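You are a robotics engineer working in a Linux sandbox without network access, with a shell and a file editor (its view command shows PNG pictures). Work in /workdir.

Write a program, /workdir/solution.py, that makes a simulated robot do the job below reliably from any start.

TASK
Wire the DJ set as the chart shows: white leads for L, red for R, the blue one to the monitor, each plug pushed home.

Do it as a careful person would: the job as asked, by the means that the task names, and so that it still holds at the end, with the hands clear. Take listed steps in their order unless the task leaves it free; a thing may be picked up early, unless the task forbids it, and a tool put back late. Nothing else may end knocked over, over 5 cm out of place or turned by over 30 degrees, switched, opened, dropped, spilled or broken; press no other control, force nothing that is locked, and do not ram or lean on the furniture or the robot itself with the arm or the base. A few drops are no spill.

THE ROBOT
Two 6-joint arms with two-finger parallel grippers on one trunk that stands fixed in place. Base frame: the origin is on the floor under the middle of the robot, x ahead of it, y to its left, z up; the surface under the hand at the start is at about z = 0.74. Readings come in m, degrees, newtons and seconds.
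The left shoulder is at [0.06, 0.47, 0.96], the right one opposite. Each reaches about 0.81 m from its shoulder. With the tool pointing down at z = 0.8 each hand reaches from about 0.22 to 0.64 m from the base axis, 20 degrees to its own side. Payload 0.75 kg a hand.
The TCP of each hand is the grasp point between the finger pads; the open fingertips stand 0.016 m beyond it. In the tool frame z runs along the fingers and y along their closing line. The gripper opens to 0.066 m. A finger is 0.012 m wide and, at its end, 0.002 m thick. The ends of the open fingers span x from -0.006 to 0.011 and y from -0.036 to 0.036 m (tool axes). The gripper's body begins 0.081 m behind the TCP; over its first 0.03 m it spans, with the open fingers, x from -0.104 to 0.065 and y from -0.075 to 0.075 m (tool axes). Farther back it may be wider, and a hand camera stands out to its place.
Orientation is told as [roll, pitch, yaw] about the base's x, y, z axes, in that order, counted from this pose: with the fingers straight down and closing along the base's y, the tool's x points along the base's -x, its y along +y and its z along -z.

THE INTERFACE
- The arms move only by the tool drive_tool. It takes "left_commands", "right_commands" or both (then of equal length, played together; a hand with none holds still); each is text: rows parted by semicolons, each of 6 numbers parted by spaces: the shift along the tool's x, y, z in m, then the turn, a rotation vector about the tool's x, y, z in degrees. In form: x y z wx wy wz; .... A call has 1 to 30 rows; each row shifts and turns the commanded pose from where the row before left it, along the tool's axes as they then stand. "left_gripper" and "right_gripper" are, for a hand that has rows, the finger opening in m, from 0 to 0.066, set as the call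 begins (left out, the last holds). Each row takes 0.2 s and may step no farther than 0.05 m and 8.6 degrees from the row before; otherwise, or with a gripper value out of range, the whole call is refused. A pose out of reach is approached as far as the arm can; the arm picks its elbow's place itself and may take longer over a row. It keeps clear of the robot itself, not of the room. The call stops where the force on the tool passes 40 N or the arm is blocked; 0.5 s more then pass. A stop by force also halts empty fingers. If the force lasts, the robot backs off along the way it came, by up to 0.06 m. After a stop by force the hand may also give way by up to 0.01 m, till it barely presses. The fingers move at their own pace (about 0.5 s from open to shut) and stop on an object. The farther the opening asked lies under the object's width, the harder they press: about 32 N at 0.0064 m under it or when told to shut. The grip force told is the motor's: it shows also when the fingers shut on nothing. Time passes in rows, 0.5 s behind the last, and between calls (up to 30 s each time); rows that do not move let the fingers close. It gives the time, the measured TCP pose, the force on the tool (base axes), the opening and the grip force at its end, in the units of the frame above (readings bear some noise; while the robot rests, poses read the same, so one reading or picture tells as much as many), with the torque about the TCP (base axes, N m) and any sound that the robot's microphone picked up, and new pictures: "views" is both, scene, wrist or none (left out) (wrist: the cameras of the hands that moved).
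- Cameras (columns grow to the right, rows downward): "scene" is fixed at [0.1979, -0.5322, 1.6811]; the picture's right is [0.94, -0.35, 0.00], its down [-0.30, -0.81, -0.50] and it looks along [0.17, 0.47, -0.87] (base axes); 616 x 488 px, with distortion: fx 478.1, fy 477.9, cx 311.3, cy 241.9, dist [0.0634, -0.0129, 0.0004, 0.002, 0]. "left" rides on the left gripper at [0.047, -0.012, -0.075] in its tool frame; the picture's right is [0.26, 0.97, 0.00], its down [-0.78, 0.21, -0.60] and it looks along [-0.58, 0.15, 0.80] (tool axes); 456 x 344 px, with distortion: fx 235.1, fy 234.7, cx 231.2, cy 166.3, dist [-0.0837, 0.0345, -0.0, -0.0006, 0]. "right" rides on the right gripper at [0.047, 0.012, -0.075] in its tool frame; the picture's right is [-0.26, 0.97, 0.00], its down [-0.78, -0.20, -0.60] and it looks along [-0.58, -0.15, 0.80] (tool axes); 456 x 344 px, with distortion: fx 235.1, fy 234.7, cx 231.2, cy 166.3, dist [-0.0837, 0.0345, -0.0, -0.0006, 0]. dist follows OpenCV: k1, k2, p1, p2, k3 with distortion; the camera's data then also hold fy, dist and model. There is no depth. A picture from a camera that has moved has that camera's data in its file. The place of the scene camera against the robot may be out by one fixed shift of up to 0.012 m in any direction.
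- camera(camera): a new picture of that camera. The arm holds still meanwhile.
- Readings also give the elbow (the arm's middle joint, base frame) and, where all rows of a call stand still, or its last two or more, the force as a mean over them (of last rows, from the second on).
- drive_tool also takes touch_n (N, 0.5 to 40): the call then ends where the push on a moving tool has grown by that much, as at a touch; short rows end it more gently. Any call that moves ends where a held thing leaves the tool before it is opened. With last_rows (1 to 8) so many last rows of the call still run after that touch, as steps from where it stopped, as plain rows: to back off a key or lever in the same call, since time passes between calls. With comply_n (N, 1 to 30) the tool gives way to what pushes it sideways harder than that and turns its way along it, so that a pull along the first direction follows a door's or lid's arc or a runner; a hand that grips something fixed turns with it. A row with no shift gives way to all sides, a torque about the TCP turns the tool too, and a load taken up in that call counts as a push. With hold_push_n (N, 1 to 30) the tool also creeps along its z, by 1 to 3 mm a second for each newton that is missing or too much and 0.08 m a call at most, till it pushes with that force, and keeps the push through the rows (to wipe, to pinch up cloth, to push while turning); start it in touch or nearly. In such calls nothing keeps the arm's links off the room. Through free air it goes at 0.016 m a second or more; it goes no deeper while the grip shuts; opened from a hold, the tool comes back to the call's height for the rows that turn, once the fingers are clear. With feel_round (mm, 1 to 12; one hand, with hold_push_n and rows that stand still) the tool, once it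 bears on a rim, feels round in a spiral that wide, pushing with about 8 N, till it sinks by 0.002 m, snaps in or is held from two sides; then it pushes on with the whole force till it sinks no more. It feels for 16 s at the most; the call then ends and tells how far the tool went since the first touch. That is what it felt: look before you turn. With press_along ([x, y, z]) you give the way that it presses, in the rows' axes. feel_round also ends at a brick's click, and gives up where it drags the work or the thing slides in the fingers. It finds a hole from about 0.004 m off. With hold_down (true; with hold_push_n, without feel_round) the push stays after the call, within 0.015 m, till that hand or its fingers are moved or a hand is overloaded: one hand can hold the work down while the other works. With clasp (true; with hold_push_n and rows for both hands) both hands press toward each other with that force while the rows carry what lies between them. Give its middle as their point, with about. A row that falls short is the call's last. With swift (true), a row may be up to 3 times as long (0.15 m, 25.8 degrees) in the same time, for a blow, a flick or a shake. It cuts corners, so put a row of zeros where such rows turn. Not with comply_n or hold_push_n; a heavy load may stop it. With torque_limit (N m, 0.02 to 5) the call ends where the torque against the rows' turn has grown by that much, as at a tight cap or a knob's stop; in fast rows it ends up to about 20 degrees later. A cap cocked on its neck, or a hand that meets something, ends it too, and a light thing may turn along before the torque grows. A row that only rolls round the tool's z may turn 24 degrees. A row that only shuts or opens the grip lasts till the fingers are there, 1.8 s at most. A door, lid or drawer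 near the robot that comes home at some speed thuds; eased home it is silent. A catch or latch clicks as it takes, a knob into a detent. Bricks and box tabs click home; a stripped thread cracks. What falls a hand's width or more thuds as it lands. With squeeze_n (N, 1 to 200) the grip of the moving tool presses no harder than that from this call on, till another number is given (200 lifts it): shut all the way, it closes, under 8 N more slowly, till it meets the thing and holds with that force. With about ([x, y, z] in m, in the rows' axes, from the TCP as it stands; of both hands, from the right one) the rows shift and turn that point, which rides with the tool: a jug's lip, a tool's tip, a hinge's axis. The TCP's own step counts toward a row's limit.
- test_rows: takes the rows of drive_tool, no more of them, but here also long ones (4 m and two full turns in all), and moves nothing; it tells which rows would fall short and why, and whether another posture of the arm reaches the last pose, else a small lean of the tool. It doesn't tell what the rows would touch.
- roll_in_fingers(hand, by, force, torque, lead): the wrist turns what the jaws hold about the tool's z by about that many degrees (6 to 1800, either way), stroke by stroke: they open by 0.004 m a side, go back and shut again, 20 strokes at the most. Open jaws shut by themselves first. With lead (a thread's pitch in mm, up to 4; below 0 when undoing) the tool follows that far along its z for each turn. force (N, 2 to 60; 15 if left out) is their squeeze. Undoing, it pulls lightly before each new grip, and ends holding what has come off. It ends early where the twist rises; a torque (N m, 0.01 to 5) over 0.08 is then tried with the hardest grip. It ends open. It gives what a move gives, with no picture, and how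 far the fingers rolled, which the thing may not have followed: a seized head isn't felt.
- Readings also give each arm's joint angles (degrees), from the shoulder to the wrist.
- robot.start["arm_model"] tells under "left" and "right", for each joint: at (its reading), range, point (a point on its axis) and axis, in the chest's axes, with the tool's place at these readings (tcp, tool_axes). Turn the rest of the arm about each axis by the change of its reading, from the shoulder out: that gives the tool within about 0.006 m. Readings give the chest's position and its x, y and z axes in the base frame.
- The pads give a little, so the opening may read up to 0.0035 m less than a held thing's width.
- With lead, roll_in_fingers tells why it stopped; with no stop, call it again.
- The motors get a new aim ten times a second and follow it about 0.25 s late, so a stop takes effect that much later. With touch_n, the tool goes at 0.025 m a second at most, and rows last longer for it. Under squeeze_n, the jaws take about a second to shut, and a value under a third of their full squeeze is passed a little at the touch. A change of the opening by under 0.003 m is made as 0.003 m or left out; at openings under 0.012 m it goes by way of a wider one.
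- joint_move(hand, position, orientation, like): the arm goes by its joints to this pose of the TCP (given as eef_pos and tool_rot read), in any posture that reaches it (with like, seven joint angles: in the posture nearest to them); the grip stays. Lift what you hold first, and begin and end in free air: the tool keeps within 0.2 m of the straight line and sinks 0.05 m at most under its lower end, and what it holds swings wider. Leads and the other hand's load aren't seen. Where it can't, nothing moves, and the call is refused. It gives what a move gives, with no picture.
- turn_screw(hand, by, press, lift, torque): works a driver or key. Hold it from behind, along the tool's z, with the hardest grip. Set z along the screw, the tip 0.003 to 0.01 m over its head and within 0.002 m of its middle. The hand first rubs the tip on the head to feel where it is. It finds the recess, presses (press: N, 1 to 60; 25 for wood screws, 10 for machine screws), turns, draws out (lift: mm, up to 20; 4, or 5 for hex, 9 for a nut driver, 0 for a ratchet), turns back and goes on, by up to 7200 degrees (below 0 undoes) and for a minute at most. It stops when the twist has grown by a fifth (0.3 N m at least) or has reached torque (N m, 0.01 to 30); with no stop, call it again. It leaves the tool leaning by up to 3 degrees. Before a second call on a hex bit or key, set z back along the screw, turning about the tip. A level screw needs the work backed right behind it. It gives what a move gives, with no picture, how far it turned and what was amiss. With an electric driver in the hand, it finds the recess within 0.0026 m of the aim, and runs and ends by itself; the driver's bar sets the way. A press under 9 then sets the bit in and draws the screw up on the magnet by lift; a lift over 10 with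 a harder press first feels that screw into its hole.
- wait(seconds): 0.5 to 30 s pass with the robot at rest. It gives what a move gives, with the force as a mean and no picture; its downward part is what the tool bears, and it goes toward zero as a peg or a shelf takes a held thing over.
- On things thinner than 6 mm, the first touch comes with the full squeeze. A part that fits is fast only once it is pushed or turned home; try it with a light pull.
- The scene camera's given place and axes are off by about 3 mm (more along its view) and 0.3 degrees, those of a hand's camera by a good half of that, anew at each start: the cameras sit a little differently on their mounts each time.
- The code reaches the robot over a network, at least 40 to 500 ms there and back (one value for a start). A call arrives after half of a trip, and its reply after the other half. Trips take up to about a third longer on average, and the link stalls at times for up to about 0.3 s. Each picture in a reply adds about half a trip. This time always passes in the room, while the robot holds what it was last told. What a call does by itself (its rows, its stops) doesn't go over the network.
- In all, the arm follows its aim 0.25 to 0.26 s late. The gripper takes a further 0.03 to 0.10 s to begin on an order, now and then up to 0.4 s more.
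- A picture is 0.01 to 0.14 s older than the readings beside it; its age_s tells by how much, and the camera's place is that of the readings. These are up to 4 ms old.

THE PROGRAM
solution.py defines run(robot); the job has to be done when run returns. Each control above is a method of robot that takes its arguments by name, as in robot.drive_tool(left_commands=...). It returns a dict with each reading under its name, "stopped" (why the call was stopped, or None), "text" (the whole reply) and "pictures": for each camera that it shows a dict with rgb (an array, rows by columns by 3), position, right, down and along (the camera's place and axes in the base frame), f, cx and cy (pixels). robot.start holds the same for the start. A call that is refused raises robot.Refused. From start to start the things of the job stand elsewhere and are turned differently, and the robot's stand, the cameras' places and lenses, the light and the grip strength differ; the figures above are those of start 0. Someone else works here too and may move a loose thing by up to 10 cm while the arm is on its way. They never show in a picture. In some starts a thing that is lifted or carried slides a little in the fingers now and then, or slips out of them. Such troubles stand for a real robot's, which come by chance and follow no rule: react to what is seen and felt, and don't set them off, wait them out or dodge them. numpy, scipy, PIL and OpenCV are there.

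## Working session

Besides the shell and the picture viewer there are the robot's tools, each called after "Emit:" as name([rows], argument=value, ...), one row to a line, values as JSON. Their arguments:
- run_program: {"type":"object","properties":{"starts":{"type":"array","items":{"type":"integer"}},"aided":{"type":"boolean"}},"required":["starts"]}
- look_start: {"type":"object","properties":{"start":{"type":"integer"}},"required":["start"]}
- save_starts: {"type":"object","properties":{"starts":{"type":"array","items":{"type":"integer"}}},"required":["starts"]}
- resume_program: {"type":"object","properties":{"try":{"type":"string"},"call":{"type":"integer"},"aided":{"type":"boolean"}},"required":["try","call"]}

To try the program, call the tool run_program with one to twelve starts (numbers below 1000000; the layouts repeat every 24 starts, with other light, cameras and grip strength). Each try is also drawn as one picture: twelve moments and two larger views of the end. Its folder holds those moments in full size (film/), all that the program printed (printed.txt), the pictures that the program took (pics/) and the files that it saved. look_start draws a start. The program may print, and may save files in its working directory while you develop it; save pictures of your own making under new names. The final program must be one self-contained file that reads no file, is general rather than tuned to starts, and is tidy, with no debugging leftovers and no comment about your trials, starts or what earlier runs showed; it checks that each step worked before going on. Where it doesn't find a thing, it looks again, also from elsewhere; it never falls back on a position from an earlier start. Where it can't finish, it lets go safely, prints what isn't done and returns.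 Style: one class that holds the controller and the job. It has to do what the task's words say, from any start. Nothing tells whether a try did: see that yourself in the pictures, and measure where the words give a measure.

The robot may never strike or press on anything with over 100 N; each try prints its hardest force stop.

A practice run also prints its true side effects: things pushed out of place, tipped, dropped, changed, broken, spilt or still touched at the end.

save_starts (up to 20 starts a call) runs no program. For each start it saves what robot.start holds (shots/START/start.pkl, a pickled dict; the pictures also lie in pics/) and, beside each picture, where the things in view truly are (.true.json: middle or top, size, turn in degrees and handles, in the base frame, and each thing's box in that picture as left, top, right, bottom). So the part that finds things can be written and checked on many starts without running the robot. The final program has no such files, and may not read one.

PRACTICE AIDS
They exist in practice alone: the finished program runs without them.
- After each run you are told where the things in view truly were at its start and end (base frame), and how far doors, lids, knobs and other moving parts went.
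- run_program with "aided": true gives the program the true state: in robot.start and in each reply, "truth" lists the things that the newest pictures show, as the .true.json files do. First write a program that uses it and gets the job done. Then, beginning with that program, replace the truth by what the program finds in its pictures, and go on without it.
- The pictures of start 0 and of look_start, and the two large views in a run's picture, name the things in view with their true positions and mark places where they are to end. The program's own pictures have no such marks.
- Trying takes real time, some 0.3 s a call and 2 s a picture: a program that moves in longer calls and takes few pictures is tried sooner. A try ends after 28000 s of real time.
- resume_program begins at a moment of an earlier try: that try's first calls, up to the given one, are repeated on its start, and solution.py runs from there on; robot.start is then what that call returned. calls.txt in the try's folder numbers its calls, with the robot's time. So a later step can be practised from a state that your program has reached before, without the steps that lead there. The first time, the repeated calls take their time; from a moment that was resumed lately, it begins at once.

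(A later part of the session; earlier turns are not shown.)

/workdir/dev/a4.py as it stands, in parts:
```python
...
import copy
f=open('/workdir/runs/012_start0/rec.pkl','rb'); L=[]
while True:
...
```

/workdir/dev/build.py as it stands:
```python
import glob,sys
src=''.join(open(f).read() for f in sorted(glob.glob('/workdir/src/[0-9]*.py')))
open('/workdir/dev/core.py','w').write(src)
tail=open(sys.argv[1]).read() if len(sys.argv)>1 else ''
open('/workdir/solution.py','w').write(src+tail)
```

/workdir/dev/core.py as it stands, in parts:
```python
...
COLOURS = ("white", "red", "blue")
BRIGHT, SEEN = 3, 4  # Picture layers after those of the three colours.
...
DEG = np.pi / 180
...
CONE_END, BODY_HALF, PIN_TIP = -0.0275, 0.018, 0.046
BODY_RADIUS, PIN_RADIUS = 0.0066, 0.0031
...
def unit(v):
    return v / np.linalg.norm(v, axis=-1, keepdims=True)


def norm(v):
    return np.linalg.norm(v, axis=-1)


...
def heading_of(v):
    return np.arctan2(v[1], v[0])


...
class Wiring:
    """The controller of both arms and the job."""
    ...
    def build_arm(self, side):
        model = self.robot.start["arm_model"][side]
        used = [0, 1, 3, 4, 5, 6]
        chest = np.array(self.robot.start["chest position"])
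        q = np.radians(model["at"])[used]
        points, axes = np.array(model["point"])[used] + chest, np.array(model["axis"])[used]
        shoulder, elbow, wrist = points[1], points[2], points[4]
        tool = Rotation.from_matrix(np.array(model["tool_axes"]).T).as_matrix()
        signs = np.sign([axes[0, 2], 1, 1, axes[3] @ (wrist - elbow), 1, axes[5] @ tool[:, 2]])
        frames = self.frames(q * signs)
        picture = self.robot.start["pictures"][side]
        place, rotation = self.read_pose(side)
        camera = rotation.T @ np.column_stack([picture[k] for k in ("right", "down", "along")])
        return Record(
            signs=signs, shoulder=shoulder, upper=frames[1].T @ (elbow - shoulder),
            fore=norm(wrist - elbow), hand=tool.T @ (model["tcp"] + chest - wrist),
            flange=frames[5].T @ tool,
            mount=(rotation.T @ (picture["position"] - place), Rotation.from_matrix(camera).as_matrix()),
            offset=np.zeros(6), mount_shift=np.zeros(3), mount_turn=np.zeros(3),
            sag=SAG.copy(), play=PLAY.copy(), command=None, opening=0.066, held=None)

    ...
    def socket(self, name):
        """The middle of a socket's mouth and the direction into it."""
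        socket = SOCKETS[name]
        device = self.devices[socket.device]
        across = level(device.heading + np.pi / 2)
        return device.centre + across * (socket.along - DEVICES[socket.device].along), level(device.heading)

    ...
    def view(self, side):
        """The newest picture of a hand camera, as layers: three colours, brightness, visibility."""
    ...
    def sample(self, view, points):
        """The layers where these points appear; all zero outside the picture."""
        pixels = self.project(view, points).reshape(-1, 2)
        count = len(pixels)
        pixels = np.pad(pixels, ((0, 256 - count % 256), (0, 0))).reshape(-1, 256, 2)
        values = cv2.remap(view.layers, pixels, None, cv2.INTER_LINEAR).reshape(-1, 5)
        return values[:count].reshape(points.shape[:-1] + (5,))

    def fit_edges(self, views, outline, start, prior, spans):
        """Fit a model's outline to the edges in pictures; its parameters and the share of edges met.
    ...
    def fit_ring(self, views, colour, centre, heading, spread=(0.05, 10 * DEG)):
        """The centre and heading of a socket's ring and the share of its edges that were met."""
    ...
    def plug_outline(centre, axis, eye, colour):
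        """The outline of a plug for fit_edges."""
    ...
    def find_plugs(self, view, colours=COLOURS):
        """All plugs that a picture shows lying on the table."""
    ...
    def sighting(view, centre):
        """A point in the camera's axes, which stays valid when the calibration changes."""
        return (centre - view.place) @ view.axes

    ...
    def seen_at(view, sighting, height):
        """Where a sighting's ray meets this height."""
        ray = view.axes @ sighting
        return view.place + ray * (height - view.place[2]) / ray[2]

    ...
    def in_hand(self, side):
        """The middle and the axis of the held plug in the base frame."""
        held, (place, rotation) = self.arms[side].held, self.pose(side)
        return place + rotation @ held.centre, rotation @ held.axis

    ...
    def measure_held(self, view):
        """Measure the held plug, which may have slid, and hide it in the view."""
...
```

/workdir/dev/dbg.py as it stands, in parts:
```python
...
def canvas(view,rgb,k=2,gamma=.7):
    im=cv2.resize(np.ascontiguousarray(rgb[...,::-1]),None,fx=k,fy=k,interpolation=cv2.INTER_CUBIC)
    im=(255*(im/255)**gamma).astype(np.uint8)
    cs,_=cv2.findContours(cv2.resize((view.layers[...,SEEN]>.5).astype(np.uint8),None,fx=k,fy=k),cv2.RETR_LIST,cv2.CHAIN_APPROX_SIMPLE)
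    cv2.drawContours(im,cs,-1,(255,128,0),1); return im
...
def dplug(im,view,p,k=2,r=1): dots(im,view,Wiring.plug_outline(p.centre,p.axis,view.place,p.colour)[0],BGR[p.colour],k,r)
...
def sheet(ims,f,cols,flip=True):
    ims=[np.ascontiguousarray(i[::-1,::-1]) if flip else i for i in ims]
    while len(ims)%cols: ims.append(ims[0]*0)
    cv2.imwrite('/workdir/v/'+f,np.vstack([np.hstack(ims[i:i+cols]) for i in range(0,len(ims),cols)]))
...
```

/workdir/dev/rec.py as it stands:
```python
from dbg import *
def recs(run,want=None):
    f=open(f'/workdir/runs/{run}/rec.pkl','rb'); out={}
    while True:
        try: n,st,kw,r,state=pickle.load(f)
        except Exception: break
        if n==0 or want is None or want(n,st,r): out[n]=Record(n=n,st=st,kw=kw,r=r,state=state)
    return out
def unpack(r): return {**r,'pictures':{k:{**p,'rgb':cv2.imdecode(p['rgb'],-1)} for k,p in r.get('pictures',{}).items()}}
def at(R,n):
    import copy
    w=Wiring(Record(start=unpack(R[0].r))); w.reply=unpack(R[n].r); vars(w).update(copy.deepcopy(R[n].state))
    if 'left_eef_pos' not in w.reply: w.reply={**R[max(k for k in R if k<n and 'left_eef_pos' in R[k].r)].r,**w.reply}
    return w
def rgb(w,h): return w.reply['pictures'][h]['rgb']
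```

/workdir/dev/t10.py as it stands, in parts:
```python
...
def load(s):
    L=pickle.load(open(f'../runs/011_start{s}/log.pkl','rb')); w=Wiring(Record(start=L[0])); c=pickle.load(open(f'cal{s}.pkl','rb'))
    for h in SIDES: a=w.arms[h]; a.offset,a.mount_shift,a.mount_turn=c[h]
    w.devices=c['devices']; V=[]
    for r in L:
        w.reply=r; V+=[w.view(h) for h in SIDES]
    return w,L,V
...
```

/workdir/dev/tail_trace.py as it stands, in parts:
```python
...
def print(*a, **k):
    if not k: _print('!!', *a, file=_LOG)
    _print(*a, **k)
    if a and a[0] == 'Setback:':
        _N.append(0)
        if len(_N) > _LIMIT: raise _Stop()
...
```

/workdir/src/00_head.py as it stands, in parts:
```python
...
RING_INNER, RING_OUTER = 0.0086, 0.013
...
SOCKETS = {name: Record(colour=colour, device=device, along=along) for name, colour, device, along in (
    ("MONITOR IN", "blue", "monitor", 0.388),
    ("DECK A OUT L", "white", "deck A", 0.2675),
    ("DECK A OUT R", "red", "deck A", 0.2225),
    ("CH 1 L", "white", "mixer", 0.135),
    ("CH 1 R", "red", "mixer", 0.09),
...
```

```bash
cd /workdir; grep -v "  err\|NOTE\|survey>\|other_end\|  held\|  ring\|pick>\|  spot" runs/013_start2/log.txt | cut -c1-140 | sed -n 40,140p | sed 's/plug_in>//; s/finish>push_home>//'; ls shots | head -30 | tr '\n' ' '
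```

```text
#54 t176.8 line_up>move r[ 460.  -157.7  802.2] F[-6 -4  0] o12.4 PIC  
#55 t178.5 line_up>move r[ 467.2 -158.5  802.8] F[-5 -4  1] o12.4   
  tip gap 3.1 miss [-0.   0.3  0.6] -> -0.12217304763960307
#56 t180.8 enter>feel r[ 479.  -159.2  802.4] F[-5 -5  0] o12.4   
  tip gap -8.7 miss [ 0.  -0.4 -0. ] -> True
#57 t182.4 push r[ 482.1 -159.1  802.6] F[-11  -4   0] o12.4   
  tip gap -11.8 miss [ 0.  -0.3 -0. ] force 5.0
#58 t184.1 push r[ 483.2 -159.2  802. ] F[-13  -6   2] o12.4   
  tip gap -12.8 miss [ 0.  -0.4 -0.7] force 5.0
#59 t185.7 push r[ 487.2 -159.6  801.6] F[-13  -2  -2] o12.6   
  tip gap -16.9 miss [ 0.  -0.7 -1.1] force 10.0
#60 t187.3 push r[ 489.7 -159.8  801.3] F[-17  -4   0] o12.6   
  tip gap -19.3 miss [ 0.  -1.1 -1.7] force 10.0
#61 t188.9 push r[ 490.9 -159.6  801.2] F[-20  -6   2] o12.6   
  tip gap -20.4 miss [ 0. -1. -2.] force 10.0
#62 t190.6 push r[ 493.9 -160.3  800.8] F[-18  -2   0] o12.6   
  tip gap -23.4 miss [ 0.  -1.5 -2.4] force 15.0
#63 t192.2 push r[ 498.1 -160.2  800.7] F[-19  -5  -2] o12.6   
  tip gap -27.7 miss [ 0.  -1.6 -2.3] force 15.0
#64 t193.8 push r[ 501.7 -160.1  800.7] F[-22  -5   0] o12.6  HEARD snap 
  tip gap -31.3 miss [ 0.  -1.5 -2.3] force 15.0
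#65 t194.8 finish>push_home r[ 501.6 -159.9  800.8] F[-3 -2 -1] o12.6   
#66 t196.3 finish>release>grip r[ 501.7 -159.8  801. ] F[-2  0 -1] o25.6   
#67 t198.1 finish>release>move r[ 490.8 -153.6  852.9] F[ 6  5 -2] o25.6 PIC  
== RESULT CH 2 R home gap -24.8
== CHOOSE DECK B OUT L right white [ 446.  -441.6  746.7] ease 0.95 tilt 18 roll 0
  partner [483.3 -84.4 746.5]
#85 t243.3 line_up>travel>move l[234.7 417.4 997.4] F[ 3 -1  2] o65.9   
#86 t246.8 line_up>travel>move r[ 393.9 -258.4  796. ] F[1 0 2] o12.6 PIC  
!! Setback: the socket DECK B OUT L is not seen
#87 t250.7 let_go>lay_down>travel>move r[ 399.9 -123.4  775.8] F[-2 -2  3] o12.6   
#88 t252.4 let_go>lay_down>feel r[ 401.8 -118.8  760.2] F[-5 -5  3] o12.6   
#89 t254.8 let_go>lay_down>release>grip r[ 401.6 -118.6  760.3] F[0 2 0] o25.6   
#90 t256.7 let_go>lay_down>release>move r[ 390.3 -121.4  813.3] F[ 4  4 -3] o25.6   
  let go
== CHOOSE DECK B OUT L right white [487.6 -59.5 746.5] ease 0.84 tilt 24 roll -10
!! Setback: the other end of a white lead was not made out
#114 t335.5 let_go>lay_down>travel>move l[234.6 416.1 997.8] F[ 4 -1  2] o65.9   
#115 t338.2 let_go>lay_down>travel>move r[ 415.5 -472.1  779.8] F[0 0 2] o12.6   
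#116 t339.8 let_go>lay_down>feel r[ 415.  -472.4  764.5] F[-2  0  8] o12.6   
#117 t342.1 let_go>lay_down>release>grip r[ 415.  -472.6  764.7] F[ 2  0 -1] o25.6   
#118 t343.9 let_go>lay_down>release>move r[ 405.2 -473.6  817. ] F[ 6  1 -4] o25.6   
  let go
== CHOOSE DECK A OUT R left red [409.3 371.1 746.7] ease 0.97 tilt 24 roll 0
  partner [353.8 -39.2 745.8]
#130 t376.3 line_up>travel>move r[ 234.7 -424.5 1001.3] F[6 2 1] o65.5   
#131 t379.8 line_up>travel>move l[388.7 176.5 793.2] F[-1  2  2] o12.6 PIC  
#132 t382.2 line_up>move l[441.6 180.3 789. ] F[-4  4  1] o12.6 PIC  
#133 t383.7 line_up>move l[461.4 188.3 795.9] F[-5  4  1] o12.6 PIC  
#134 t385.2 line_up>move l[466.2 186.9 795.8] F[-9  3  5] o12.6   
  tip gap 5.7 miss [-0.   0.1 -0.7] -> 0.0
#135 t387.7 enter>feel l[468.4 185.  786.4] F[ 2 -2  0] o12.6   STOP stopped in row 9 (left hand): the force on the tool changed by 
#136 t391.7 enter l[475.7 184.7 789.4] F[-2  1  7] o12.6   STOP stopped in row 3 (left hand): it sank and bears again, or is held fr
#137 t393.6 enter>move l[457.5 178.9 815.3] F[ 5 -4 -3] o12.6   
  tip gap 13.3 miss [ 0.2 -8.6 21.6] -> False
#138 t395.4 line_up>travel>move l[405.  171.9 807.6] F[0 1 2] o12.6 PIC  
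#139 t397.7 line_up>move l[447.2 177.1 798.1] F[-4  3  3] o12.6 PIC  
#140 t399.3 line_up>move l[462.8 184.6 800. ] F[-8  4  3] o12.6 PIC  
#141 t401.0 line_up>move l[470.8 186.1 796.3] F[-4  2  0] o12.6   
#142 t402.9 line_up>move l[472.8 185.5 798.7] F[-6  5  4] o12.6   
#143 t404.9 line_up>move l[471.8 185.6 795.8] F[-6  5  5] o12.6   
  tip gap 1.3 miss [ 0.  -1.2  3. ] -> 0.0
#144 t406.6 enter>feel l[475.3 185.4 794.8] F[-3  3  4] o12.6   STOP stopped in row 5 (left hand): the force on the tool changed by 
#145 t411.2 enter l[485.  185.9 799. ] F[-1 -2  4] o12.6   STOP stopped in row 3 (left hand): it sank and bears again, or is held fr
  tip gap -8.4 miss [ 0.  -0.6 -0.7] -> True
#146 t412.9 push l[484.2 185.3 795.3] F[-21   4  18] o12.6   
  tip gap -10.5 miss [ 0.  -0.9  1.7] force 5.0
#147 t414.5 push l[484.2 185.3 795.3] F[-23   7  16] o12.6   
  tip gap -10.5 miss [ 0.  -0.9  1.7] force 5.0
#148 t416.1 push l[484.4 185.5 795.2] F[-28   6  16] o12.6   
  tip gap -10.6 miss [ 0.  -0.8  1.4] force 10.0
#149 t417.8 push l[485.4 185.7 794.7] F[-29   3  12] o12.6   
  tip gap -11.6 miss [ 0.  -0.6  0.8] force 15.0
#150 t419.4 push l[495.6 189.1 795.7] F[-13  -2   0] o12.6  HEARD snap 
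  tip gap -21.8 miss [-0.1  2.3  2. ] force 20.0
#151 t420.4 finish>push_home l[495.4 188.4 796.2] F[-1  1 -6] o12.6   
#152 t421.9 finish>release>grip l[496.  188.3 797. ] F[ 1 -1 -1] o25.6   
#153 t423.7 finish>release>move l[487.5 184.3 858.5] F[ 6 -3 -3] o25.6 PIC  
== RESULT DECK A OUT R home gap -29.6
== CHOOSE CH 1 R left red [ 336.9 -127.5  746.9] ease 0.50 tilt 30 roll 20
#162 t452.4 line_up>travel>move l[400.5  44.6 802. ] F[ 0 -1  2] o12.6 PIC  
#163 t454.6 line_up>move l[440.4  51.2 796.7] F[-4  5  2] o12.6 PIC  
#164 t456.1 line_up>move l[459.8  56.6 801.3] F[-4  5  1] o12.6 PIC  
#165 t457.7 line_up>move l[465.5  54.4 799.9] F[-8  7  2] o12.6   
#166 t459.3 line_up>move l[468.7  55.  801.4] F[-4  5  2] o12.6   
#167 t461.1 line_up>move l[469.5  54.8 801.2] F[-5  6  2] o12.6   
  tip gap 1.8 miss [ 0.  -0.5  0.6] -> 0.0
#168 t463.3 enter>feel l[475.7  54.  800. ] F[-1  2  2] o12.6   STOP stopped in row 7 (left hand): the force on the tool changed by 
  tip gap -4.1 miss [ 0.  -1.  -0.9] -> True
#169 t464.9 push l[475.8  54.2 799.9] F[ 0 -6  5] o12.6   
  tip gap -4.3 miss [ 0.  -1.2 -0.9] force 5.0
#170 t466.6 push l[475.8  54.5 800. ] F[-7 -5  0] o12.6   
  tip gap -4.3 miss [ 0.  -0.8 -0.9] force 10.0
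#171 t468.2 push l[475.8  55.1 799.8] F[-12  -5   1] o12.6   
  tip gap -4.2 miss [ 0.  -0.1 -1.2] force 15.0
#172 t469.8 push l[476.2  55.5 799.8] F[-19  -2   0] o12.6   
  tip gap -4.5 miss [-0.   0.5 -1.4] force 20.0
#173 t471.4 push l[476.5  55.8 799.9] F[-22  -4   1] o12.6   
  tip gap -4.8 miss [-0.   0.8 -1.4] force 25.0
#174 t473.1 push l[483.6  58.1 803.3] F[-18  -8  -4] o12.8   
  tip gap -12.0 miss [-0.   3.4  2.5] force 30.0
0 1 10 11 12 13 14 15 16 17 18 19 2 20 21 22 23 3 4 5 6 7 8 9 
```

```bash
cd /workdir; grep -v "  err\|  ring\|  spot\|prepare" runs/013_start1/log.txt | cut -c1-230 | sed 's/plug_in>//; s/finish>push_home>//; s/ F\[[^]]*\]//g' | grep -v "survey>\|tour>"; echo; grep -v "  err\|  ring\|  spot\|prepare" runs/013_start5/log.txt | cut -c1-230 | sed 's/plug_in>//; s/finish>push_home>//' | grep -v "survey>\|tour>"
```

```text
  CAL True [-0.6 -0.4  0.6  2.7 -0.2  1.4] [-0.9 -0.7  1.   0.9  1.9 -2.6] [-0.5  2.6  1.9] [ 1.9  3.  -1.1] [571.3 116.  783.4]
  NOTE b365,241,88 w? r276,-142,-96 w257,491,94 r335,403,84 b433,-300,-88 w413,275,90 r508,406,87 w542,354,91 r320,-119,-118 w537,-196,-94 r472,-142,-96 w397,-272,-96 r440,404,96
== CHOOSE DECK B OUT L right white [ 537.5 -195.6  746.9] ease 0.66 tilt 18 roll 20
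#12 t67.8 pick>travel>move l[233.4 428.  998.8] o66.0   
#13 t72.8 pick>travel>move r[ 514.9 -156.3  821.3] o40.0 PIC  
  NOTE w? w257,491,94 w413,275,90 w542,354,91 w537,-194,-91 w397,-272,-96
#14 t74.9 pick>move r[ 529.2 -180.5  783.2] o26.0 PIC  
#15 t77.1 pick>feel r[ 536.8 -180.5  761.8] o26.0   
#16 t78.5 pick>grip r[ 537.7 -181.   761.7] o12.5   
#17 t81.0 pick>move r[ 519.4 -130.5  816.8] o12.5 PIC  
  held True [ 5.9  1.3 13. ] tilt 19.0 yaw 0.9 tip [-37.6   2.1  28. ] share 0.90
#18 t84.1 other_end>travel>move r[ 450.8 -406.   824.1] o12.5   
  NOTE w? w257,491,94? w413,275,89 w514,115,80 w537,-194,-91 w397,-272,-96
  partner [514.3 115.1 746.9]
#21 t91.3 line_up>travel>move l[233.  429.4 999.2] o66.0   
#22 t94.8 line_up>travel>move r[458.7 -86.6 792.6] o12.5 PIC  
  held True [ 5.6  1.4 12.4] tilt 17.1 yaw 0.4 tip [-38.3   1.7  25.9] share 0.81
#23 t97.6 line_up>move r[ 505.7 -129.2  790.5] o12.5 PIC  
  held True [ 6.4  1.2 12.1] tilt 19.2 yaw -0.6 tip [-37.1   0.7  27.2] share 0.81
#24 t99.2 line_up>move r[ 520.2 -121.7  798.6] o12.5 PIC  
  held True [ 6.2  1.3 12.2] tilt 18.9 yaw -0.4 tip [-37.3   0.9  27.1] share 0.77
#25 t100.9 line_up>move r[ 527.8 -116.9  798.7] o12.5   
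  tip gap 2.5 miss [ 0.2 -0.5 -0.3] -> 0.0
#26 t102.9 enter>feel r[ 532.6 -114.4  793.4] o12.5   STOP stopped in row 7 (right hand): the force on the tool changed by as much as was asked; the commanded pose now lies on the row's line, as far along as the t
#27 t118.0 enter r[ 541.  -110.5  795.7] o12.7   STOP stopped in row 3 (right hand): it sank and bears again, or is held from two sides; the commanded pose is now the measured one
  tip gap -10.7 miss [-1.7  3.6 -6.2] -> True
#28 t119.6 push r[ 540.9 -107.2  791.3] o12.5   
  tip gap -13.5 miss [-1.3  2.7 -8.2] force 5.0
#29 t121.2 push r[ 540.7 -107.4  791.6] o12.5   
  tip gap -13.2 miss [-1.3  2.7 -7.9] force 5.0
#30 t122.8 push r[ 540.7 -107.4  792.9] o12.5   
  tip gap -13.2 miss [-1.2  2.4 -6.8] force 10.0
#31 t124.5 push r[ 540.7 -107.5  793.4] o12.5   
  tip gap -13.1 miss [-1.1  2.3 -6.3] force 15.0
#32 t126.1 push r[ 541.  -107.3  793.5] o12.5   
  tip gap -13.5 miss [-1.2  2.5 -6.2] force 20.0
#33 t127.8 push r[ 541.3 -107.3  794. ] o12.7   
  tip gap -13.8 miss [-1.1  2.2 -5.6] force 25.0
#34 t129.4 push r[ 545.  -106.1  797.4] o12.7   
  tip gap -17.9 miss [-0.7  1.6 -1.7] force 30.0
#35 t131.0 push r[ 550.2 -104.2  804.2] o12.7   
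  tip gap -23.6 miss [-0.5  0.9  5.6] force 30.0
#36 t132.3 push r[ 560.8 -100.7  817.1] o0.0   STOP stopped in row 3 (right hand): the held thing left the tool; the commanded pose is now the measured one
!! Setback: a plug slipped out of the right hand
  let go
  NOTE b365,242,88 w310,-52,-87 r276,-142,-96 w257,491,95 r334,403,85 b434,-299,-87 w413,274,88 r507,407,88 w540,210,50 r320,-119,-116 w529,-151,-4 r474,-142,-95 w396,-272,-96 r440,404,95
== CHOOSE DECK A OUT L left white [540.2 209.7 746.4] ease 0.84 tilt 24 roll -10
#40 t146.9 pick>travel>move l[516.1 193.1 825.9] o40.0 PIC  
  NOTE w310,-52,-87 w257,491,95 w413,274,88 w540,211,50 w529,-151,-4 w396,-272,-96
#41 t149.0 pick>move l[535.7 205.7 786. ] o26.0 PIC  
#42 t151.1 pick>feel l[536.3 198.2 763.3] o26.3   
#43 t152.8 pick>grip l[536.8 197.2 762.3] o12.7   
#44 t155.2 pick>move l[494.6 162.9 813.9] o12.5 PIC  
  held True [-1.4 -0.   9.8] tilt 28.8 yaw 1.4 tip [-41.7   1.1  31.9] share 0.72
#45 t160.0 other_end>travel>move l[449.4 645.1 819.8] o12.5   
  NOTE w310,-52,-87 w257,491,95 w413,274,88 w537,208,50 w529,-151,-4? w396,-272,-97
#48 t167.3 other_end>travel>move r[ 239.2 -418.2 1000.6] o66.0   
#49 t169.3 other_end>travel>move l[443.2 644.8 957.1] o12.5   
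  NOTE w310,-52,-86 w257,491,95 w413,274,88 w537,208,50 w529,-151,-4? w396,-272,-97
!! Setback: the other end of a white lead was not made out
#53 t179.9 let_go>lay_down>travel>move r[ 241.1 -418.8  997.6] o66.0   
#54 t182.6 let_go>lay_down>travel>move l[451.6 540.6 775.6] o12.5   
#55 t184.2 let_go>lay_down>feel l[451.5 541.8 762.1] o12.5   
#56 t185.6 let_go>lay_down>release>grip l[451.6 541.9 761. ] o25.2   
#57 t187.5 let_go>lay_down>release>move l[441.1 542.4 809. ] o25.5   
  let go
  NOTE b364,242,88 w310,-52,-87 r276,-141,-96 w257,490,95 r334,403,85 b434,-298,-86 w399,274,98 r508,404,86 w447,564,60 r320,-119,-116 w542,93,-59 r474,-144,-93 w396,-272,-97 r441,404,94
== CHOOSE DECK A OUT R left red [507.6 404.3 746.9] ease 0.84 tilt 24 roll -10
#61 t204.3 pick>travel>move l[500.6 379.2 827. ] o39.5 PIC  
  NOTE r276,-141,-96 r334,403,85 r508,403,86 r320,-119,-116 r474,-144,-93 r440,406,95
#62 t205.9 pick>move l[507.8 397.4 785.9] o25.5 PIC  
#63 t208.1 pick>feel l[515.8 393.9 763.2] o25.5   
#64 t209.5 pick>grip l[516.5 393.8 762.8] o12.5   
#65 t211.2 pick>move l[507.  393.9 816. ] o12.5 PIC  
  held True [ 0.6  0.2 12.3] tilt 24.1 yaw 0.5 tip [-41.4   0.6  31.1] share 0.86
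#66 t214.5 other_end>travel>move l[444.2 645.4 820.8] o12.5   
  NOTE r276,-142,-97 r334,403,85 r508,402,86 r320,-119,-116 r474,-144,-93? r440,406,95
#69 t221.2 other_end>travel>move r[ 241.7 -417.1  998.2] o66.0   
#70 t223.3 other_end>travel>move l[444.3 645.  968.3] o12.5   
  NOTE r277,-141,-96 r334,403,85 r508,402,86 r321,-119,-117 r474,-144,-93? r440,406,95
!! Setback: the other end of a red lead was not made out

  CAL True [ 0.3 -0.   0.3 -0.9 -0.6 -0.1] [ 0.6  0.4 -0.5 -1.6  0.3 -0.4] [-1.   0.4 -1.1] [-3.1  1.1  0.8] [524.3  70.  783.5]
  NOTE b318,423,89 w392,-280,-93 r410,373,86 w226,-114,-115 r292,-345,-87 b309,-127,-92 w363,262,84 r417,-171,-91 w276,424,89 r240,199,95 w463,-238,-90 r336,-116,-92 w468,310,83 r459,406,92
== CHOOSE DECK B OUT L right white [ 462.7 -237.9  746.3] ease 0.84 tilt 24 roll 10
#12 t69.1 pick>travel>move l[ 231.2  416.4 1003. ] F[ 3 -2  2] o66.1   
#13 t74.0 pick>travel>move r[ 445.6 -215.3  825. ] F[-5 -5  0] o40.0 PIC  
  NOTE w392,-280,-93 w226,-114,-115 w363,262,84 w276,424,89 w463,-237,-89 w468,310,83
#14 t75.9 pick>move r[ 454.2 -235.3  783.3] F[1 2 3] o26.0 PIC  
#15 t78.0 pick>feel r[ 458.2 -232.4  759.3] F[-7 -4  5] o26.3   
#16 t79.4 pick>grip r[ 458.7 -232.2  759.1] F[-5 -4  4] o12.6   
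#17 t81.0 pick>move r[ 447.2 -230.7  810.5] F[ 6  4 -3] o12.6 PIC  
  held True [ 2.   1.1 10.9] tilt 25.5 yaw -0.2 tip [-39.5   1.   30.7] share 0.38
#18 t84.2 other_end>travel>move r[ 389.9 -455.5  818.2] F[ 5  2 -4] o12.6   
  NOTE w392,-280,-93 w225,-114,-116 w363,261,85 w276,424,89 w463,-236,-89 w447,72,80
  partner [446.8  72.2 747.3]
#21 t91.3 line_up>travel>move l[ 228.9  419.6 1004.5] F[ 4 -2  0] o66.1   
#22 t94.8 line_up>travel>move r[ 405.1 -149.1  792.3] F[-3 -5  2] o12.6 PIC  
  held True [ 2.   1.  11.2] tilt 25.2 yaw -0.6 tip [-39.6   0.6  30.7] share 0.76
#23 t97.2 line_up>move r[ 450.9 -168.1  790.1] F[-5 -3  1] o12.6 PIC  
  held True [ 1.2  0.8 12. ] tilt 24.1 yaw -0.6 tip [-40.8   0.3  30.7] share 0.83
#24 t98.6 line_up>move r[ 465.4 -166.9  794.5] F[-5 -3  2] o12.6 PIC  
  held True [ 1.2  0.7 12.4] tilt 24.6 yaw -0.6 tip [-40.6   0.2  31.6] share 0.80
#25 t100.1 line_up>move r[ 470.  -163.   795.8] F[-8 -5  3] o12.6   
  tip gap 3.7 miss [-0.   0.   0.3] -> 0.0
#26 t102.2 enter>feel r[ 476.  -161.4  793.6] F[-1  1  1] o12.6   STOP stopped in row 8 (right hand): the force on the tool changed by as much as was asked; the commanded pose now lies on the row's line, as far along as th
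#27 t119.6 enter r[ 481.5 -159.4  799.2] F[-19   4   4] o12.9   
  tip gap -7.5 miss [-0.2  1.7  1.1] -> True
#28 t121.3 push r[ 488.2 -158.9  804.2] F[-33  -7  -2] o12.9   
  tip gap -14.1 miss [-0.2  1.7  6.1] force 5.0
#29 t122.9 push r[ 496.5 -157.9  806.5] F[-33  -7  -2] o12.9   
  tip gap -22.6 miss [-0.3  2.2  8.8] force 5.0
#30 t124.5 push r[ 505.3 -157.   807.9] F[-33  -7  -1] o12.6   
  tip gap -31.4 miss [-0.3  2.1 10.2] force 5.0
#31 tNone finish>push_home PIC   taken
  held True [ 5.7  1.  10.2] tilt 22.3 yaw -2.9 tip [-36.8  -1.3  27.7] share 0.40
#32 t126.4 push r[ 517.5 -154.5  816.2] F[-1  0  1] o0.0   STOP stopped in row 4 (right hand): the held thing left the tool; the commanded pose is now the measured one
!! Setback: a plug slipped out of the right hand
  let go
  NOTE b318,423,90 w391,-281,-93 r410,372,87 w225,-114,-115 r291,-345,-87 b302,-127,-92 w363,261,85 r416,-171,-91 w276,425,88 r240,199,94 w519,-144,2 r319,-115,-106 w482,147,65 r460,407,93
== CHOOSE DECK A OUT L left white [482.1 147.1 746.8] ease 0.84 tilt 24 roll -10
#36 t140.0 pick>travel>move l[459.  128.7 827.5] F[-6  6  2] o40.0 PIC  
  NOTE w391,-281,-93 w225,-114,-115 w363,261,85 w276,425,88 w519,-144,2 w481,148,63
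#37 t142.2 pick>move l[472.7 146.3 783.9] F[ 2 -2  2] o26.0 PIC  
#38 t144.3 pick>feel l[475.  142.8 761.1] F[-5  6  2] o26.0   
#39 t145.7 pick>grip l[475.6 142.  761. ] F[-3  3  2] o12.3   
#40 t148.2 pick>move l[441.5  99.1 815.2] F[ 6 -7 -2] o12.3 PIC  
  held True [ 0.9 -0.5 12.3] tilt 24.3 yaw -0.2 tip [-41.   -0.6  31.3] share 0.77
#41 t152.2 other_end>travel>move l[405.3 394.5 822.6] F[-2 -9 -1] o13.4   STOP stopped in row 17 (left hand): the force on the tool passed its limit at 40 N (the readings are from after the stop); the commanded pose is now the mea
!! Setback: stopped in row 17 (left hand): the force on the tool passed its limit at 40 N (the readings are from after the stop); the commanded pose is now the measured one
#42 t154.8 let_go>lay_down>travel>move l[382.  410.1 784.4] F[  2 -19   3] o13.2   
#43 t156.8 let_go>lay_down>feel l[382.4 409.6 765.3] F[  3 -22   2] o13.2   
#44 t158.2 let_go>lay_down>release>grip l[376.7 429.4 761.3] F[1 0 1] o26.3   
#45 t160.0 let_go>lay_down>release>move l[364.8 436.2 810.5] F[ 4 -1 -4] o26.3   
  let go
  NOTE b317,422,90 w391,-281,-93 r410,372,88 w225,-114,-112 r292,-348,-88 b290,-127,-87 w363,262,85 r416,-171,-90 w275,424,89 r240,200,95 w503,-121,-19 r304,-124,-86 w377,386,90 r457,393,76
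== CHOOSE DECK A OUT R left red [457.2 392.9 747.3] ease 0.84 tilt 24 roll -10
#49 t175.3 pick>travel>move l[440.6 384.  832.8] F[ 0 -2  2] o40.0 PIC  
  NOTE r410,372,88 r292,-348,-88 r416,-171,-90 r240,200,95 r304,-124,-86 r458,393,75
#50 t177.2 pick>move l[457.4 412.8 788.7] F[ 1 -1  2] o26.0 PIC  
#51 t179.6 pick>feel l[458.6 408.1 760.4] F[-4  2  3] o26.0   
#52 t181.0 pick>grip l[459.4 408.1 760.3] F[-3  1  2] o12.6   
#53 t183.4 pick>move l[436.2 362.9 816.3] F[ 4 -1 -3] o12.6 PIC  
  held True [19.  -0.4  5.3] tilt 23.5 yaw 0.9 tip [-23.2   0.3  23.7] share 0.96
#54 t186.3 other_end>travel>move l[399.6 618.5 832.3] F[-4 -2  0] o12.6   
  NOTE r410,372,88 r291,-347,-87 r416,-170,-91 r240,200,95 r304,-124,-86? r458,392,75
#57 t192.9 other_end>travel>move r[ 229.3 -415.7  998.6] F[5 2 0] o65.8   
#58 t194.8 other_end>travel>move l[401.9 612.4 967.4] F[-1  0 -4] o12.6   
  NOTE r410,372,88 r291,-347,-87 r415,-171,-90 r240,196,95 r304,-124,-86? r458,392,75
!! Setback: the other end of a red lead was not made out
```

```bash
cd /workdir/dev; cat > a2.py <<'E'
from rec import *
ims=[]
for run,ns,col in (('013_start1',(67,68,71,72,73),'red'),('013_start5',(55,56,59,60,61),'red')):
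    R=recs(run,lambda n,st,r: n in ns)
    for n in ns:
        h='right';w=at(R,n); v=w.view(h)
        im=np.ascontiguousarray(canvas(v,rgb(w,h),1))
        for p in w.find_plugs(v,[col]):
            dplug(im,v,p,1,0); print(run,n,p.centre*1000,heading_of(p.axis)/DEG,p.share,p.likeness)
        ims.append(im)
    ims.append(ims[0]*0)
    print([t['centre'] for t in R[ns[-1]].r['truth'] if t['name']=='red plug'])
sheet(ims,'a2.png',3)
E
OMP_NUM_THREADS=1 python3 a2.py | cut -c1-400
```

```text
013_start1 67 [ 275.98 -141.62  747.33] -96.68578984550878 1.0 1.1068527
013_start1 67 [ 319.99 -119.23  747.33] -115.95683032462311 0.9107142857142857 1.0616492
013_start1 71 [ 276.75 -141.46  746.47] -95.96851596701505 1.0 1.1227326
013_start1 71 [ 320.61 -118.78  747.19] -116.65252782451755 0.9285714285714286 1.0918536
013_start1 72 [ 276.06 -142.17  747.51] -96.04825424309416 0.9107142857142857 1.1091782
013_start1 73 [ 319.72 -119.14  745.87] -116.14766177715887 0.7142857142857143 1.1267035
013_start1 73 [ 275.67 -141.79  745.81] -95.92952439762013 0.6964285714285714 1.130899
[[0.448, 0.663, 0.953], [0.443, 0.417, 0.747], [0.323, -0.126, 0.747]]
013_start5 55 [ 416.26 -170.07  746.81] -90.8656035912181 0.8928571428571429 0.9851752
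013_start5 56 [ 291.17 -347.15  747.  ] -87.18056757046455 1.0 1.0585122
013_start5 56 [ 416.26 -170.73  746.18] -87.45309987244642 0.8928571428571429 0.81381434
013_start5 59 [ 292.24 -345.54  746.48] -86.98822118882661 0.9565217391304348 1.1178614
013_start5 59 [239.91 196.43 746.3 ] 95.1803934210546 0.9523809523809523 1.1021222
013_start5 60 [ 291.12 -346.99  746.49] -86.9597319096583 0.9821428571428571 1.0865394
013_start5 60 [ 415.26 -171.21  747.32] -89.88829047328525 0.9642857142857143 1.0112014
013_start5 61 [ 291.42 -347.37  747.52] -86.88936385711223 0.9642857142857143 1.0771459
[[0.411, 0.382, 0.747], [0.417, -0.18, 0.747], [0.403, 0.609, 0.957]]
```

View /workdir/v/a2.png

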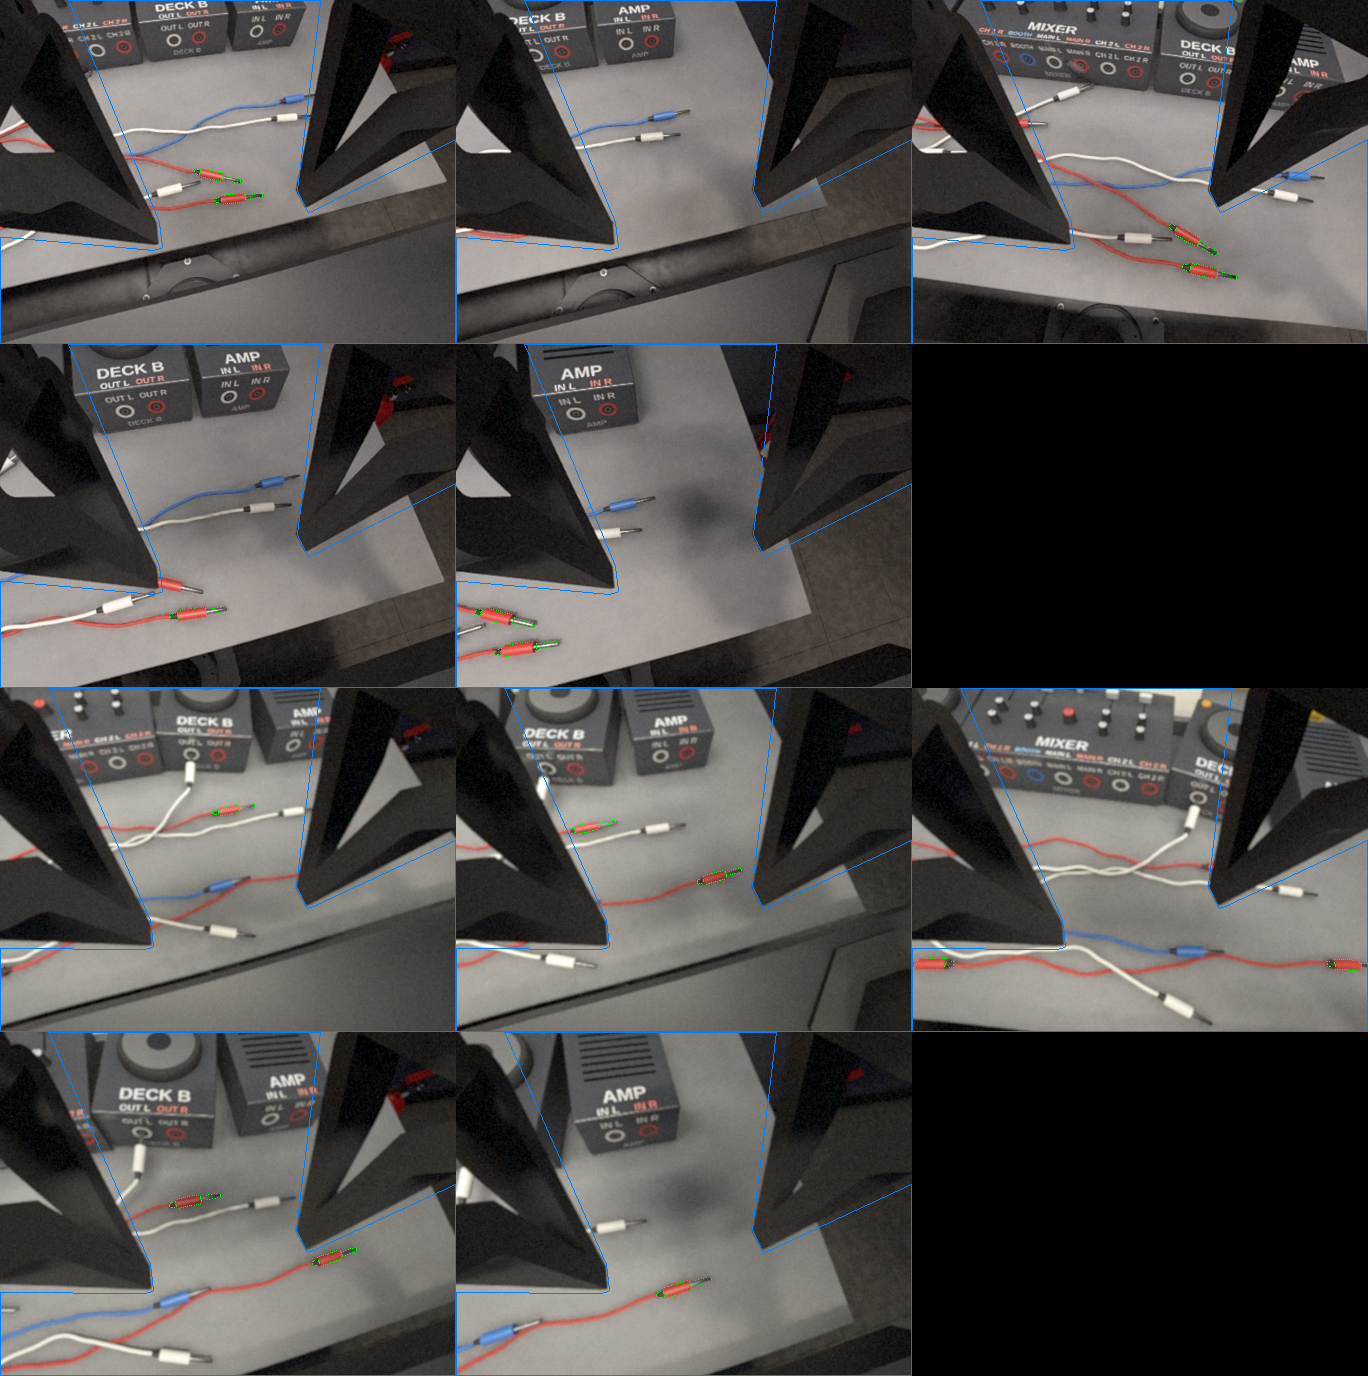

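```bash
cd /workdir; ls shots/0 shots/0/pics; python3 - <<'E'
import json,glob
for s in (0,1,2,5):
    seen=set()
    for f in glob.glob(f'shots/{s}/**/*.true.json',recursive=True):
        T=json.load(open(f)); T=T if isinstance(T,list) else T.get('things',T)
        for t in T:
            if 'plug' not in t['name'] and 'lead' not in t['name'] and t['name'] not in seen: seen.add(t['name']); print(s,{k:v for k,v in t.items() if k in('name','centre','size','yaw')})
E
sed -n 1,30p dev/t7.py
```

```text
shots/0:
pics
start.pkl

shots/0/pics:
000_left.json
000_left.png
000_left.true.json
000_right.json
000_right.png
000_right.true.json
000_scene.json
000_scene.png
000_scene.true.json
from dbg import *
import sys
for s in sys.argv[1:]:
    L=pickle.load(open(f'../runs/011_start{s}/log.pkl','rb')); w=Wiring(Record(start=L[0])); V=[]
    for r in L:
        w.reply=r; V+=[w.view(h) for h in SIDES]
    adj=w.adjust
    def spy(sg,lm):
        out=adj(sg,lm); w.sightings,(w.places,w.residue)=sg,out; return out
    w.adjust=spy
    t=time.time(); ok=w.calibrate(V); T=true_plugs(L)
    print(s,ok,'res %.2f'%w.residue,'t %.1f'%(time.time()-t),'n',len(w.sightings),'rings',[sum(x[1]==k for x in w.sightings) for k in range(14)],'range ratio %.3f'%np.median([norm(w.places[k]-v.place)/norm(p) for v,k,p,_ in w.sightings if k<14]))
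    print('  ',*[(w.arms[h].offset/DEG).round(1) for h in SIDES],*[(w.arms[h].mount_shift*1000).round(1) for h in SIDES])
    t=time.time(); f=[w.locate(n,V) for n in('MONITOR IN','AMP IN L')]; t=time.time()-t
    M=w.devices['mixer'].centre
    E=[min((p-t.centre for t in T),key=norm) for k,p in enumerate(w.places) if k>=14 and sum(x[1]==k for x in w.sightings)>1]; E=np.array([e for e in E if norm(e)<.012])*1000
    print('  ',f,'%.1f'%t,(M*1000).round(),*[f'{n} {((d.centre-M-Y*DEVICES[n].along)*1000).round()} {d.heading/DEG:.1f}' for n,d in w.devices.items()],'plug err',E.mean(0).round(1),'sd',E.std(0).round(1),len(E))
    pickle.dump({h:(a.offset,a.mount_shift,a.mount_turn) for h,a in w.arms.items()}|{'places':w.places,'devices':w.devices},open(f'cal{s}.pkl','wb'))
```

```bash
cd /workdir/dev; cat > a7.py <<'E'
from rec import *
import core
G=core.__dict__; base=dict(BODY_HALF=.018,PIN_TIP=.046,CONE_END=-.0275,BODY_RADIUS=.0066)
out=[]
for run in ('012_start0','013_start0','013_start1','013_start2','013_start5'):
    R=recs(run,lambda n,st,r: st.startswith('pick') and n<400)
    for n in sorted(R)[1:]:
        if not R[n].r.get('pictures') or n+1 not in R: continue
        h=list(R[n].r['pictures'])[0]; w=at(R,n)
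        if w.arms[h].held: continue
        v=w.view(h); G.update(base)
        ps=[p for p in w.find_plugs(v) if p.share>.75 and norm(p.centre-v.place)<.17]
        for p in ps:
            ac=np.cross(Z,p.axis); ax=unit(p.axis*[1,1,0]); c=Wiring.seen_at(v,Wiring.sighting(v,p.centre),.7466)
            def outline(x,eye):
                G.update({k:b+d for (k,b),d in zip(base.items(),x[3:])})
                return w.plug_outline(c+ax*x[0]+ac*x[1],unit(ax+ac*x[2]),eye,p.colour)
            x,sh=w.fit_edges([v],outline,np.zeros(7),lambda x:x/[.01,.01,.2,.003,.003,.003,.002],(.002,.001,.001)); G.update(base)
            pts=w.sample(v,np.array([c+ax*.05,c-ax*.03]))[:,SEEN].min()>.99
            if pts and sh>.75: out.append(np.r_[int(run[-1])+10*(run[2]=='2'),h=='left',COLOURS.index(p.colour),norm(c-v.place)*1000,(np.array(list(base.values()))+x[3:])*1000,(p.centre[2]-.7466)*1000])
D=np.array(out)
for k in (0,1,2):
    for g in np.unique(D[:,k]): d=D[D[:,k]==g]; print(k,g,len(d),np.median(d[:,3:],0),d[:,4:].std(0))
for lo,hi in((0,120),(120,145),(145,170)):
    d=D[(D[:,3]>lo)&(D[:,3]<hi)]; print(lo,len(d),np.median(d[:,3:],0))
E
OMP_NUM_THREADS=1 python3 a7.py | cut -c1-400
```

```text
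0 0.0 4 [141.21  17.86  47.14 -28.57   6.7    0.83] [0.22 0.53 0.34 0.11 1.23]
0 1.0 6 [133.56  18.02  47.37 -28.29   6.69   1.38] [0.26 0.66 0.41 0.17 1.59]
0 2.0 11 [124.12  17.29  47.03 -29.04   6.59  -0.1 ] [0.43 0.68 0.49 0.1  1.11]
0 5.0 3 [160.93  17.58  46.57 -28.71   6.67   0.72] [0.44 0.15 0.49 0.14 1.36]
0 10.0 17 [151.19  17.7   47.29 -28.57   6.7    1.05] [0.25 0.49 0.36 0.09 0.8 ]
1 0.0 25 [146.23  17.84  47.35 -28.43   6.69   1.05] [0.32 0.46 0.35 0.09 0.98]
1 1.0 16 [136.42  17.59  46.57 -28.85   6.64   0.23] [0.38 0.69 0.52 0.15 1.45]
2 0.0 20 [136.23  17.88  47.33 -28.44   6.74   1.45] [0.33 0.54 0.39 0.11 1.07]
2 1.0 21 [146.23  17.61  47.03 -28.74   6.62   0.33] [0.36 0.63 0.46 0.09 1.03]
0 14 [116.23  17.8   47.3  -28.3    6.74   1.68]
120 6 [121.07  18.08  47.45 -28.38   6.78   1.78]
145 21 [156.99  17.66  47.03 -28.65   6.65   0.36]
```

```bash
cd /workdir/dev; sed -i 's/^CONE_END, BODY_HALF, PIN_TIP = .*/CONE_END, BODY_HALF, PIN_TIP = -0.0285, 0.0178, 0.0473/; s/^BODY_RADIUS, PIN_RADIUS = .*/BODY_RADIUS, PIN_RADIUS = 0.0067, 0.0031/' ../src/00_head.py; python3 build.py tail_trace.py; cat > a8.py <<'E'
from rec import *
import re
for run in ('013_start0','013_start1','013_start2','013_start5'):
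    R=recs(run,lambda n,st,r: 'line_up' in st)
    for n in sorted(R)[1:]:
        if not (R[n].st.endswith('travel>move') and all(k in R and R[k].r.get('pictures') for k in (n,n+1,n+2)) and n+3 in R): continue
        h=list(R[n].r['pictures'])[0]; V=[]
        for k in (n,n+1,n+2):
            w=at(R,k); v=w.view(h); w.measure_held(v); V.append(v)
        vars(w).update(R[n+3].state)
        tip=w.in_hand(h)[0]; name=min(SOCKETS,key=lambda s:norm(w.socket(s)[0]-tip)); m,i=w.socket(name); col=SOCKETS[name].colour
        angles = np.tile(np.arange(32) * np.pi / 16, 2); senses=np.repeat([-1, 1], 32)
        def outline(p,_):
            spokes = np.outer(np.cos(angles), Y) + np.outer(np.sin(angles), Z)
            return (p[:3] + spokes * np.repeat(p[3:],32)[:, None], np.cross(X, spokes), spokes * senses[:, None], np.full(64, COLOURS.index(col)), np.zeros(64, bool))
        st=np.r_[m,RING_INNER,RING_OUTER]
        x,sh=w.fit_edges(V,outline,st,lambda p:(p-st)/.01,(.003,.002,.001,.001))
        one=[w.fit_ring([v],col,x[:3],0.,(.05,.001)).centre*1000 for v in V[:2]]
        print(run[-1],n,h[0],name,x*1000,'%.2f'%sh,*one)
E
OMP_NUM_THREADS=1 python3 a8.py | cut -c1-400
```

```text
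0 27 r DECK B OUT L [ 523.67 -253.36  784.97    8.53   12.5 ] 1.00 [ 528.49 -253.91  782.96] [ 527.34 -254.04  783.09]
0 59 r DECK B OUT L [ 526.44 -253.69  783.94    8.61   12.66] 1.00 [ 529.76 -253.84  782.97] [ 528.85 -254.09  782.94]
0 87 r CH 2 L [ 525.95 -121.06  783.62    8.68   12.73] 1.00 [ 528.64 -121.2   782.7 ] [ 527.56 -121.16  783.09]
0 110 r CH 2 L [ 524.81 -121.29  784.02    8.5    12.45] 1.00 [ 530.67 -121.57  782.99] [ 528.67 -123.79  782.96]
0 140 l DECK A OUT R [525.28 192.12 784.09   8.19  12.6 ] 1.00 [532.5  192.97 781.76] [530.37 192.54 782.14]
1 22 r DECK B OUT L [ 569.25 -107.35  783.83    8.59   12.72] 0.73 [ 575.9  -108.54  781.33] [ 575.06 -105.42  781.12]
2 27 r DECK B OUT R [ 524.34 -294.39  783.84    8.51   12.62] 1.00 [ 529.77 -295.13  781.82] [ 527.79 -294.23  782.39]
2 52 r CH 2 R [ 522.01 -161.29  784.88    8.36   12.44] 1.00 [ 528.97 -161.75  782.19] [ 527.77 -162.48  782.4 ]
2 131 l DECK A OUT R [521.53 196.41 783.81   8.58  12.59] 1.00 [526.74 196.44 782.14] [525.13 197.02 782.71]
2 138 l DECK A OUT R [520.75 195.48 784.76   8.41  12.4 ] 1.00 [527.66 196.67 782.2 ] [525.48 195.97 783.24]
2 162 l CH 1 R [521.55  63.92 784.21   8.52  12.55] 1.00 [527.7   64.32 782.59] [526.02  64.41 782.58]
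5 22 r DECK B OUT L [ 524.59 -152.65  782.88    8.24   12.8 ] 1.00 [ 528.4  -153.03  781.7 ] [ 527.89 -152.46  781.69]
```

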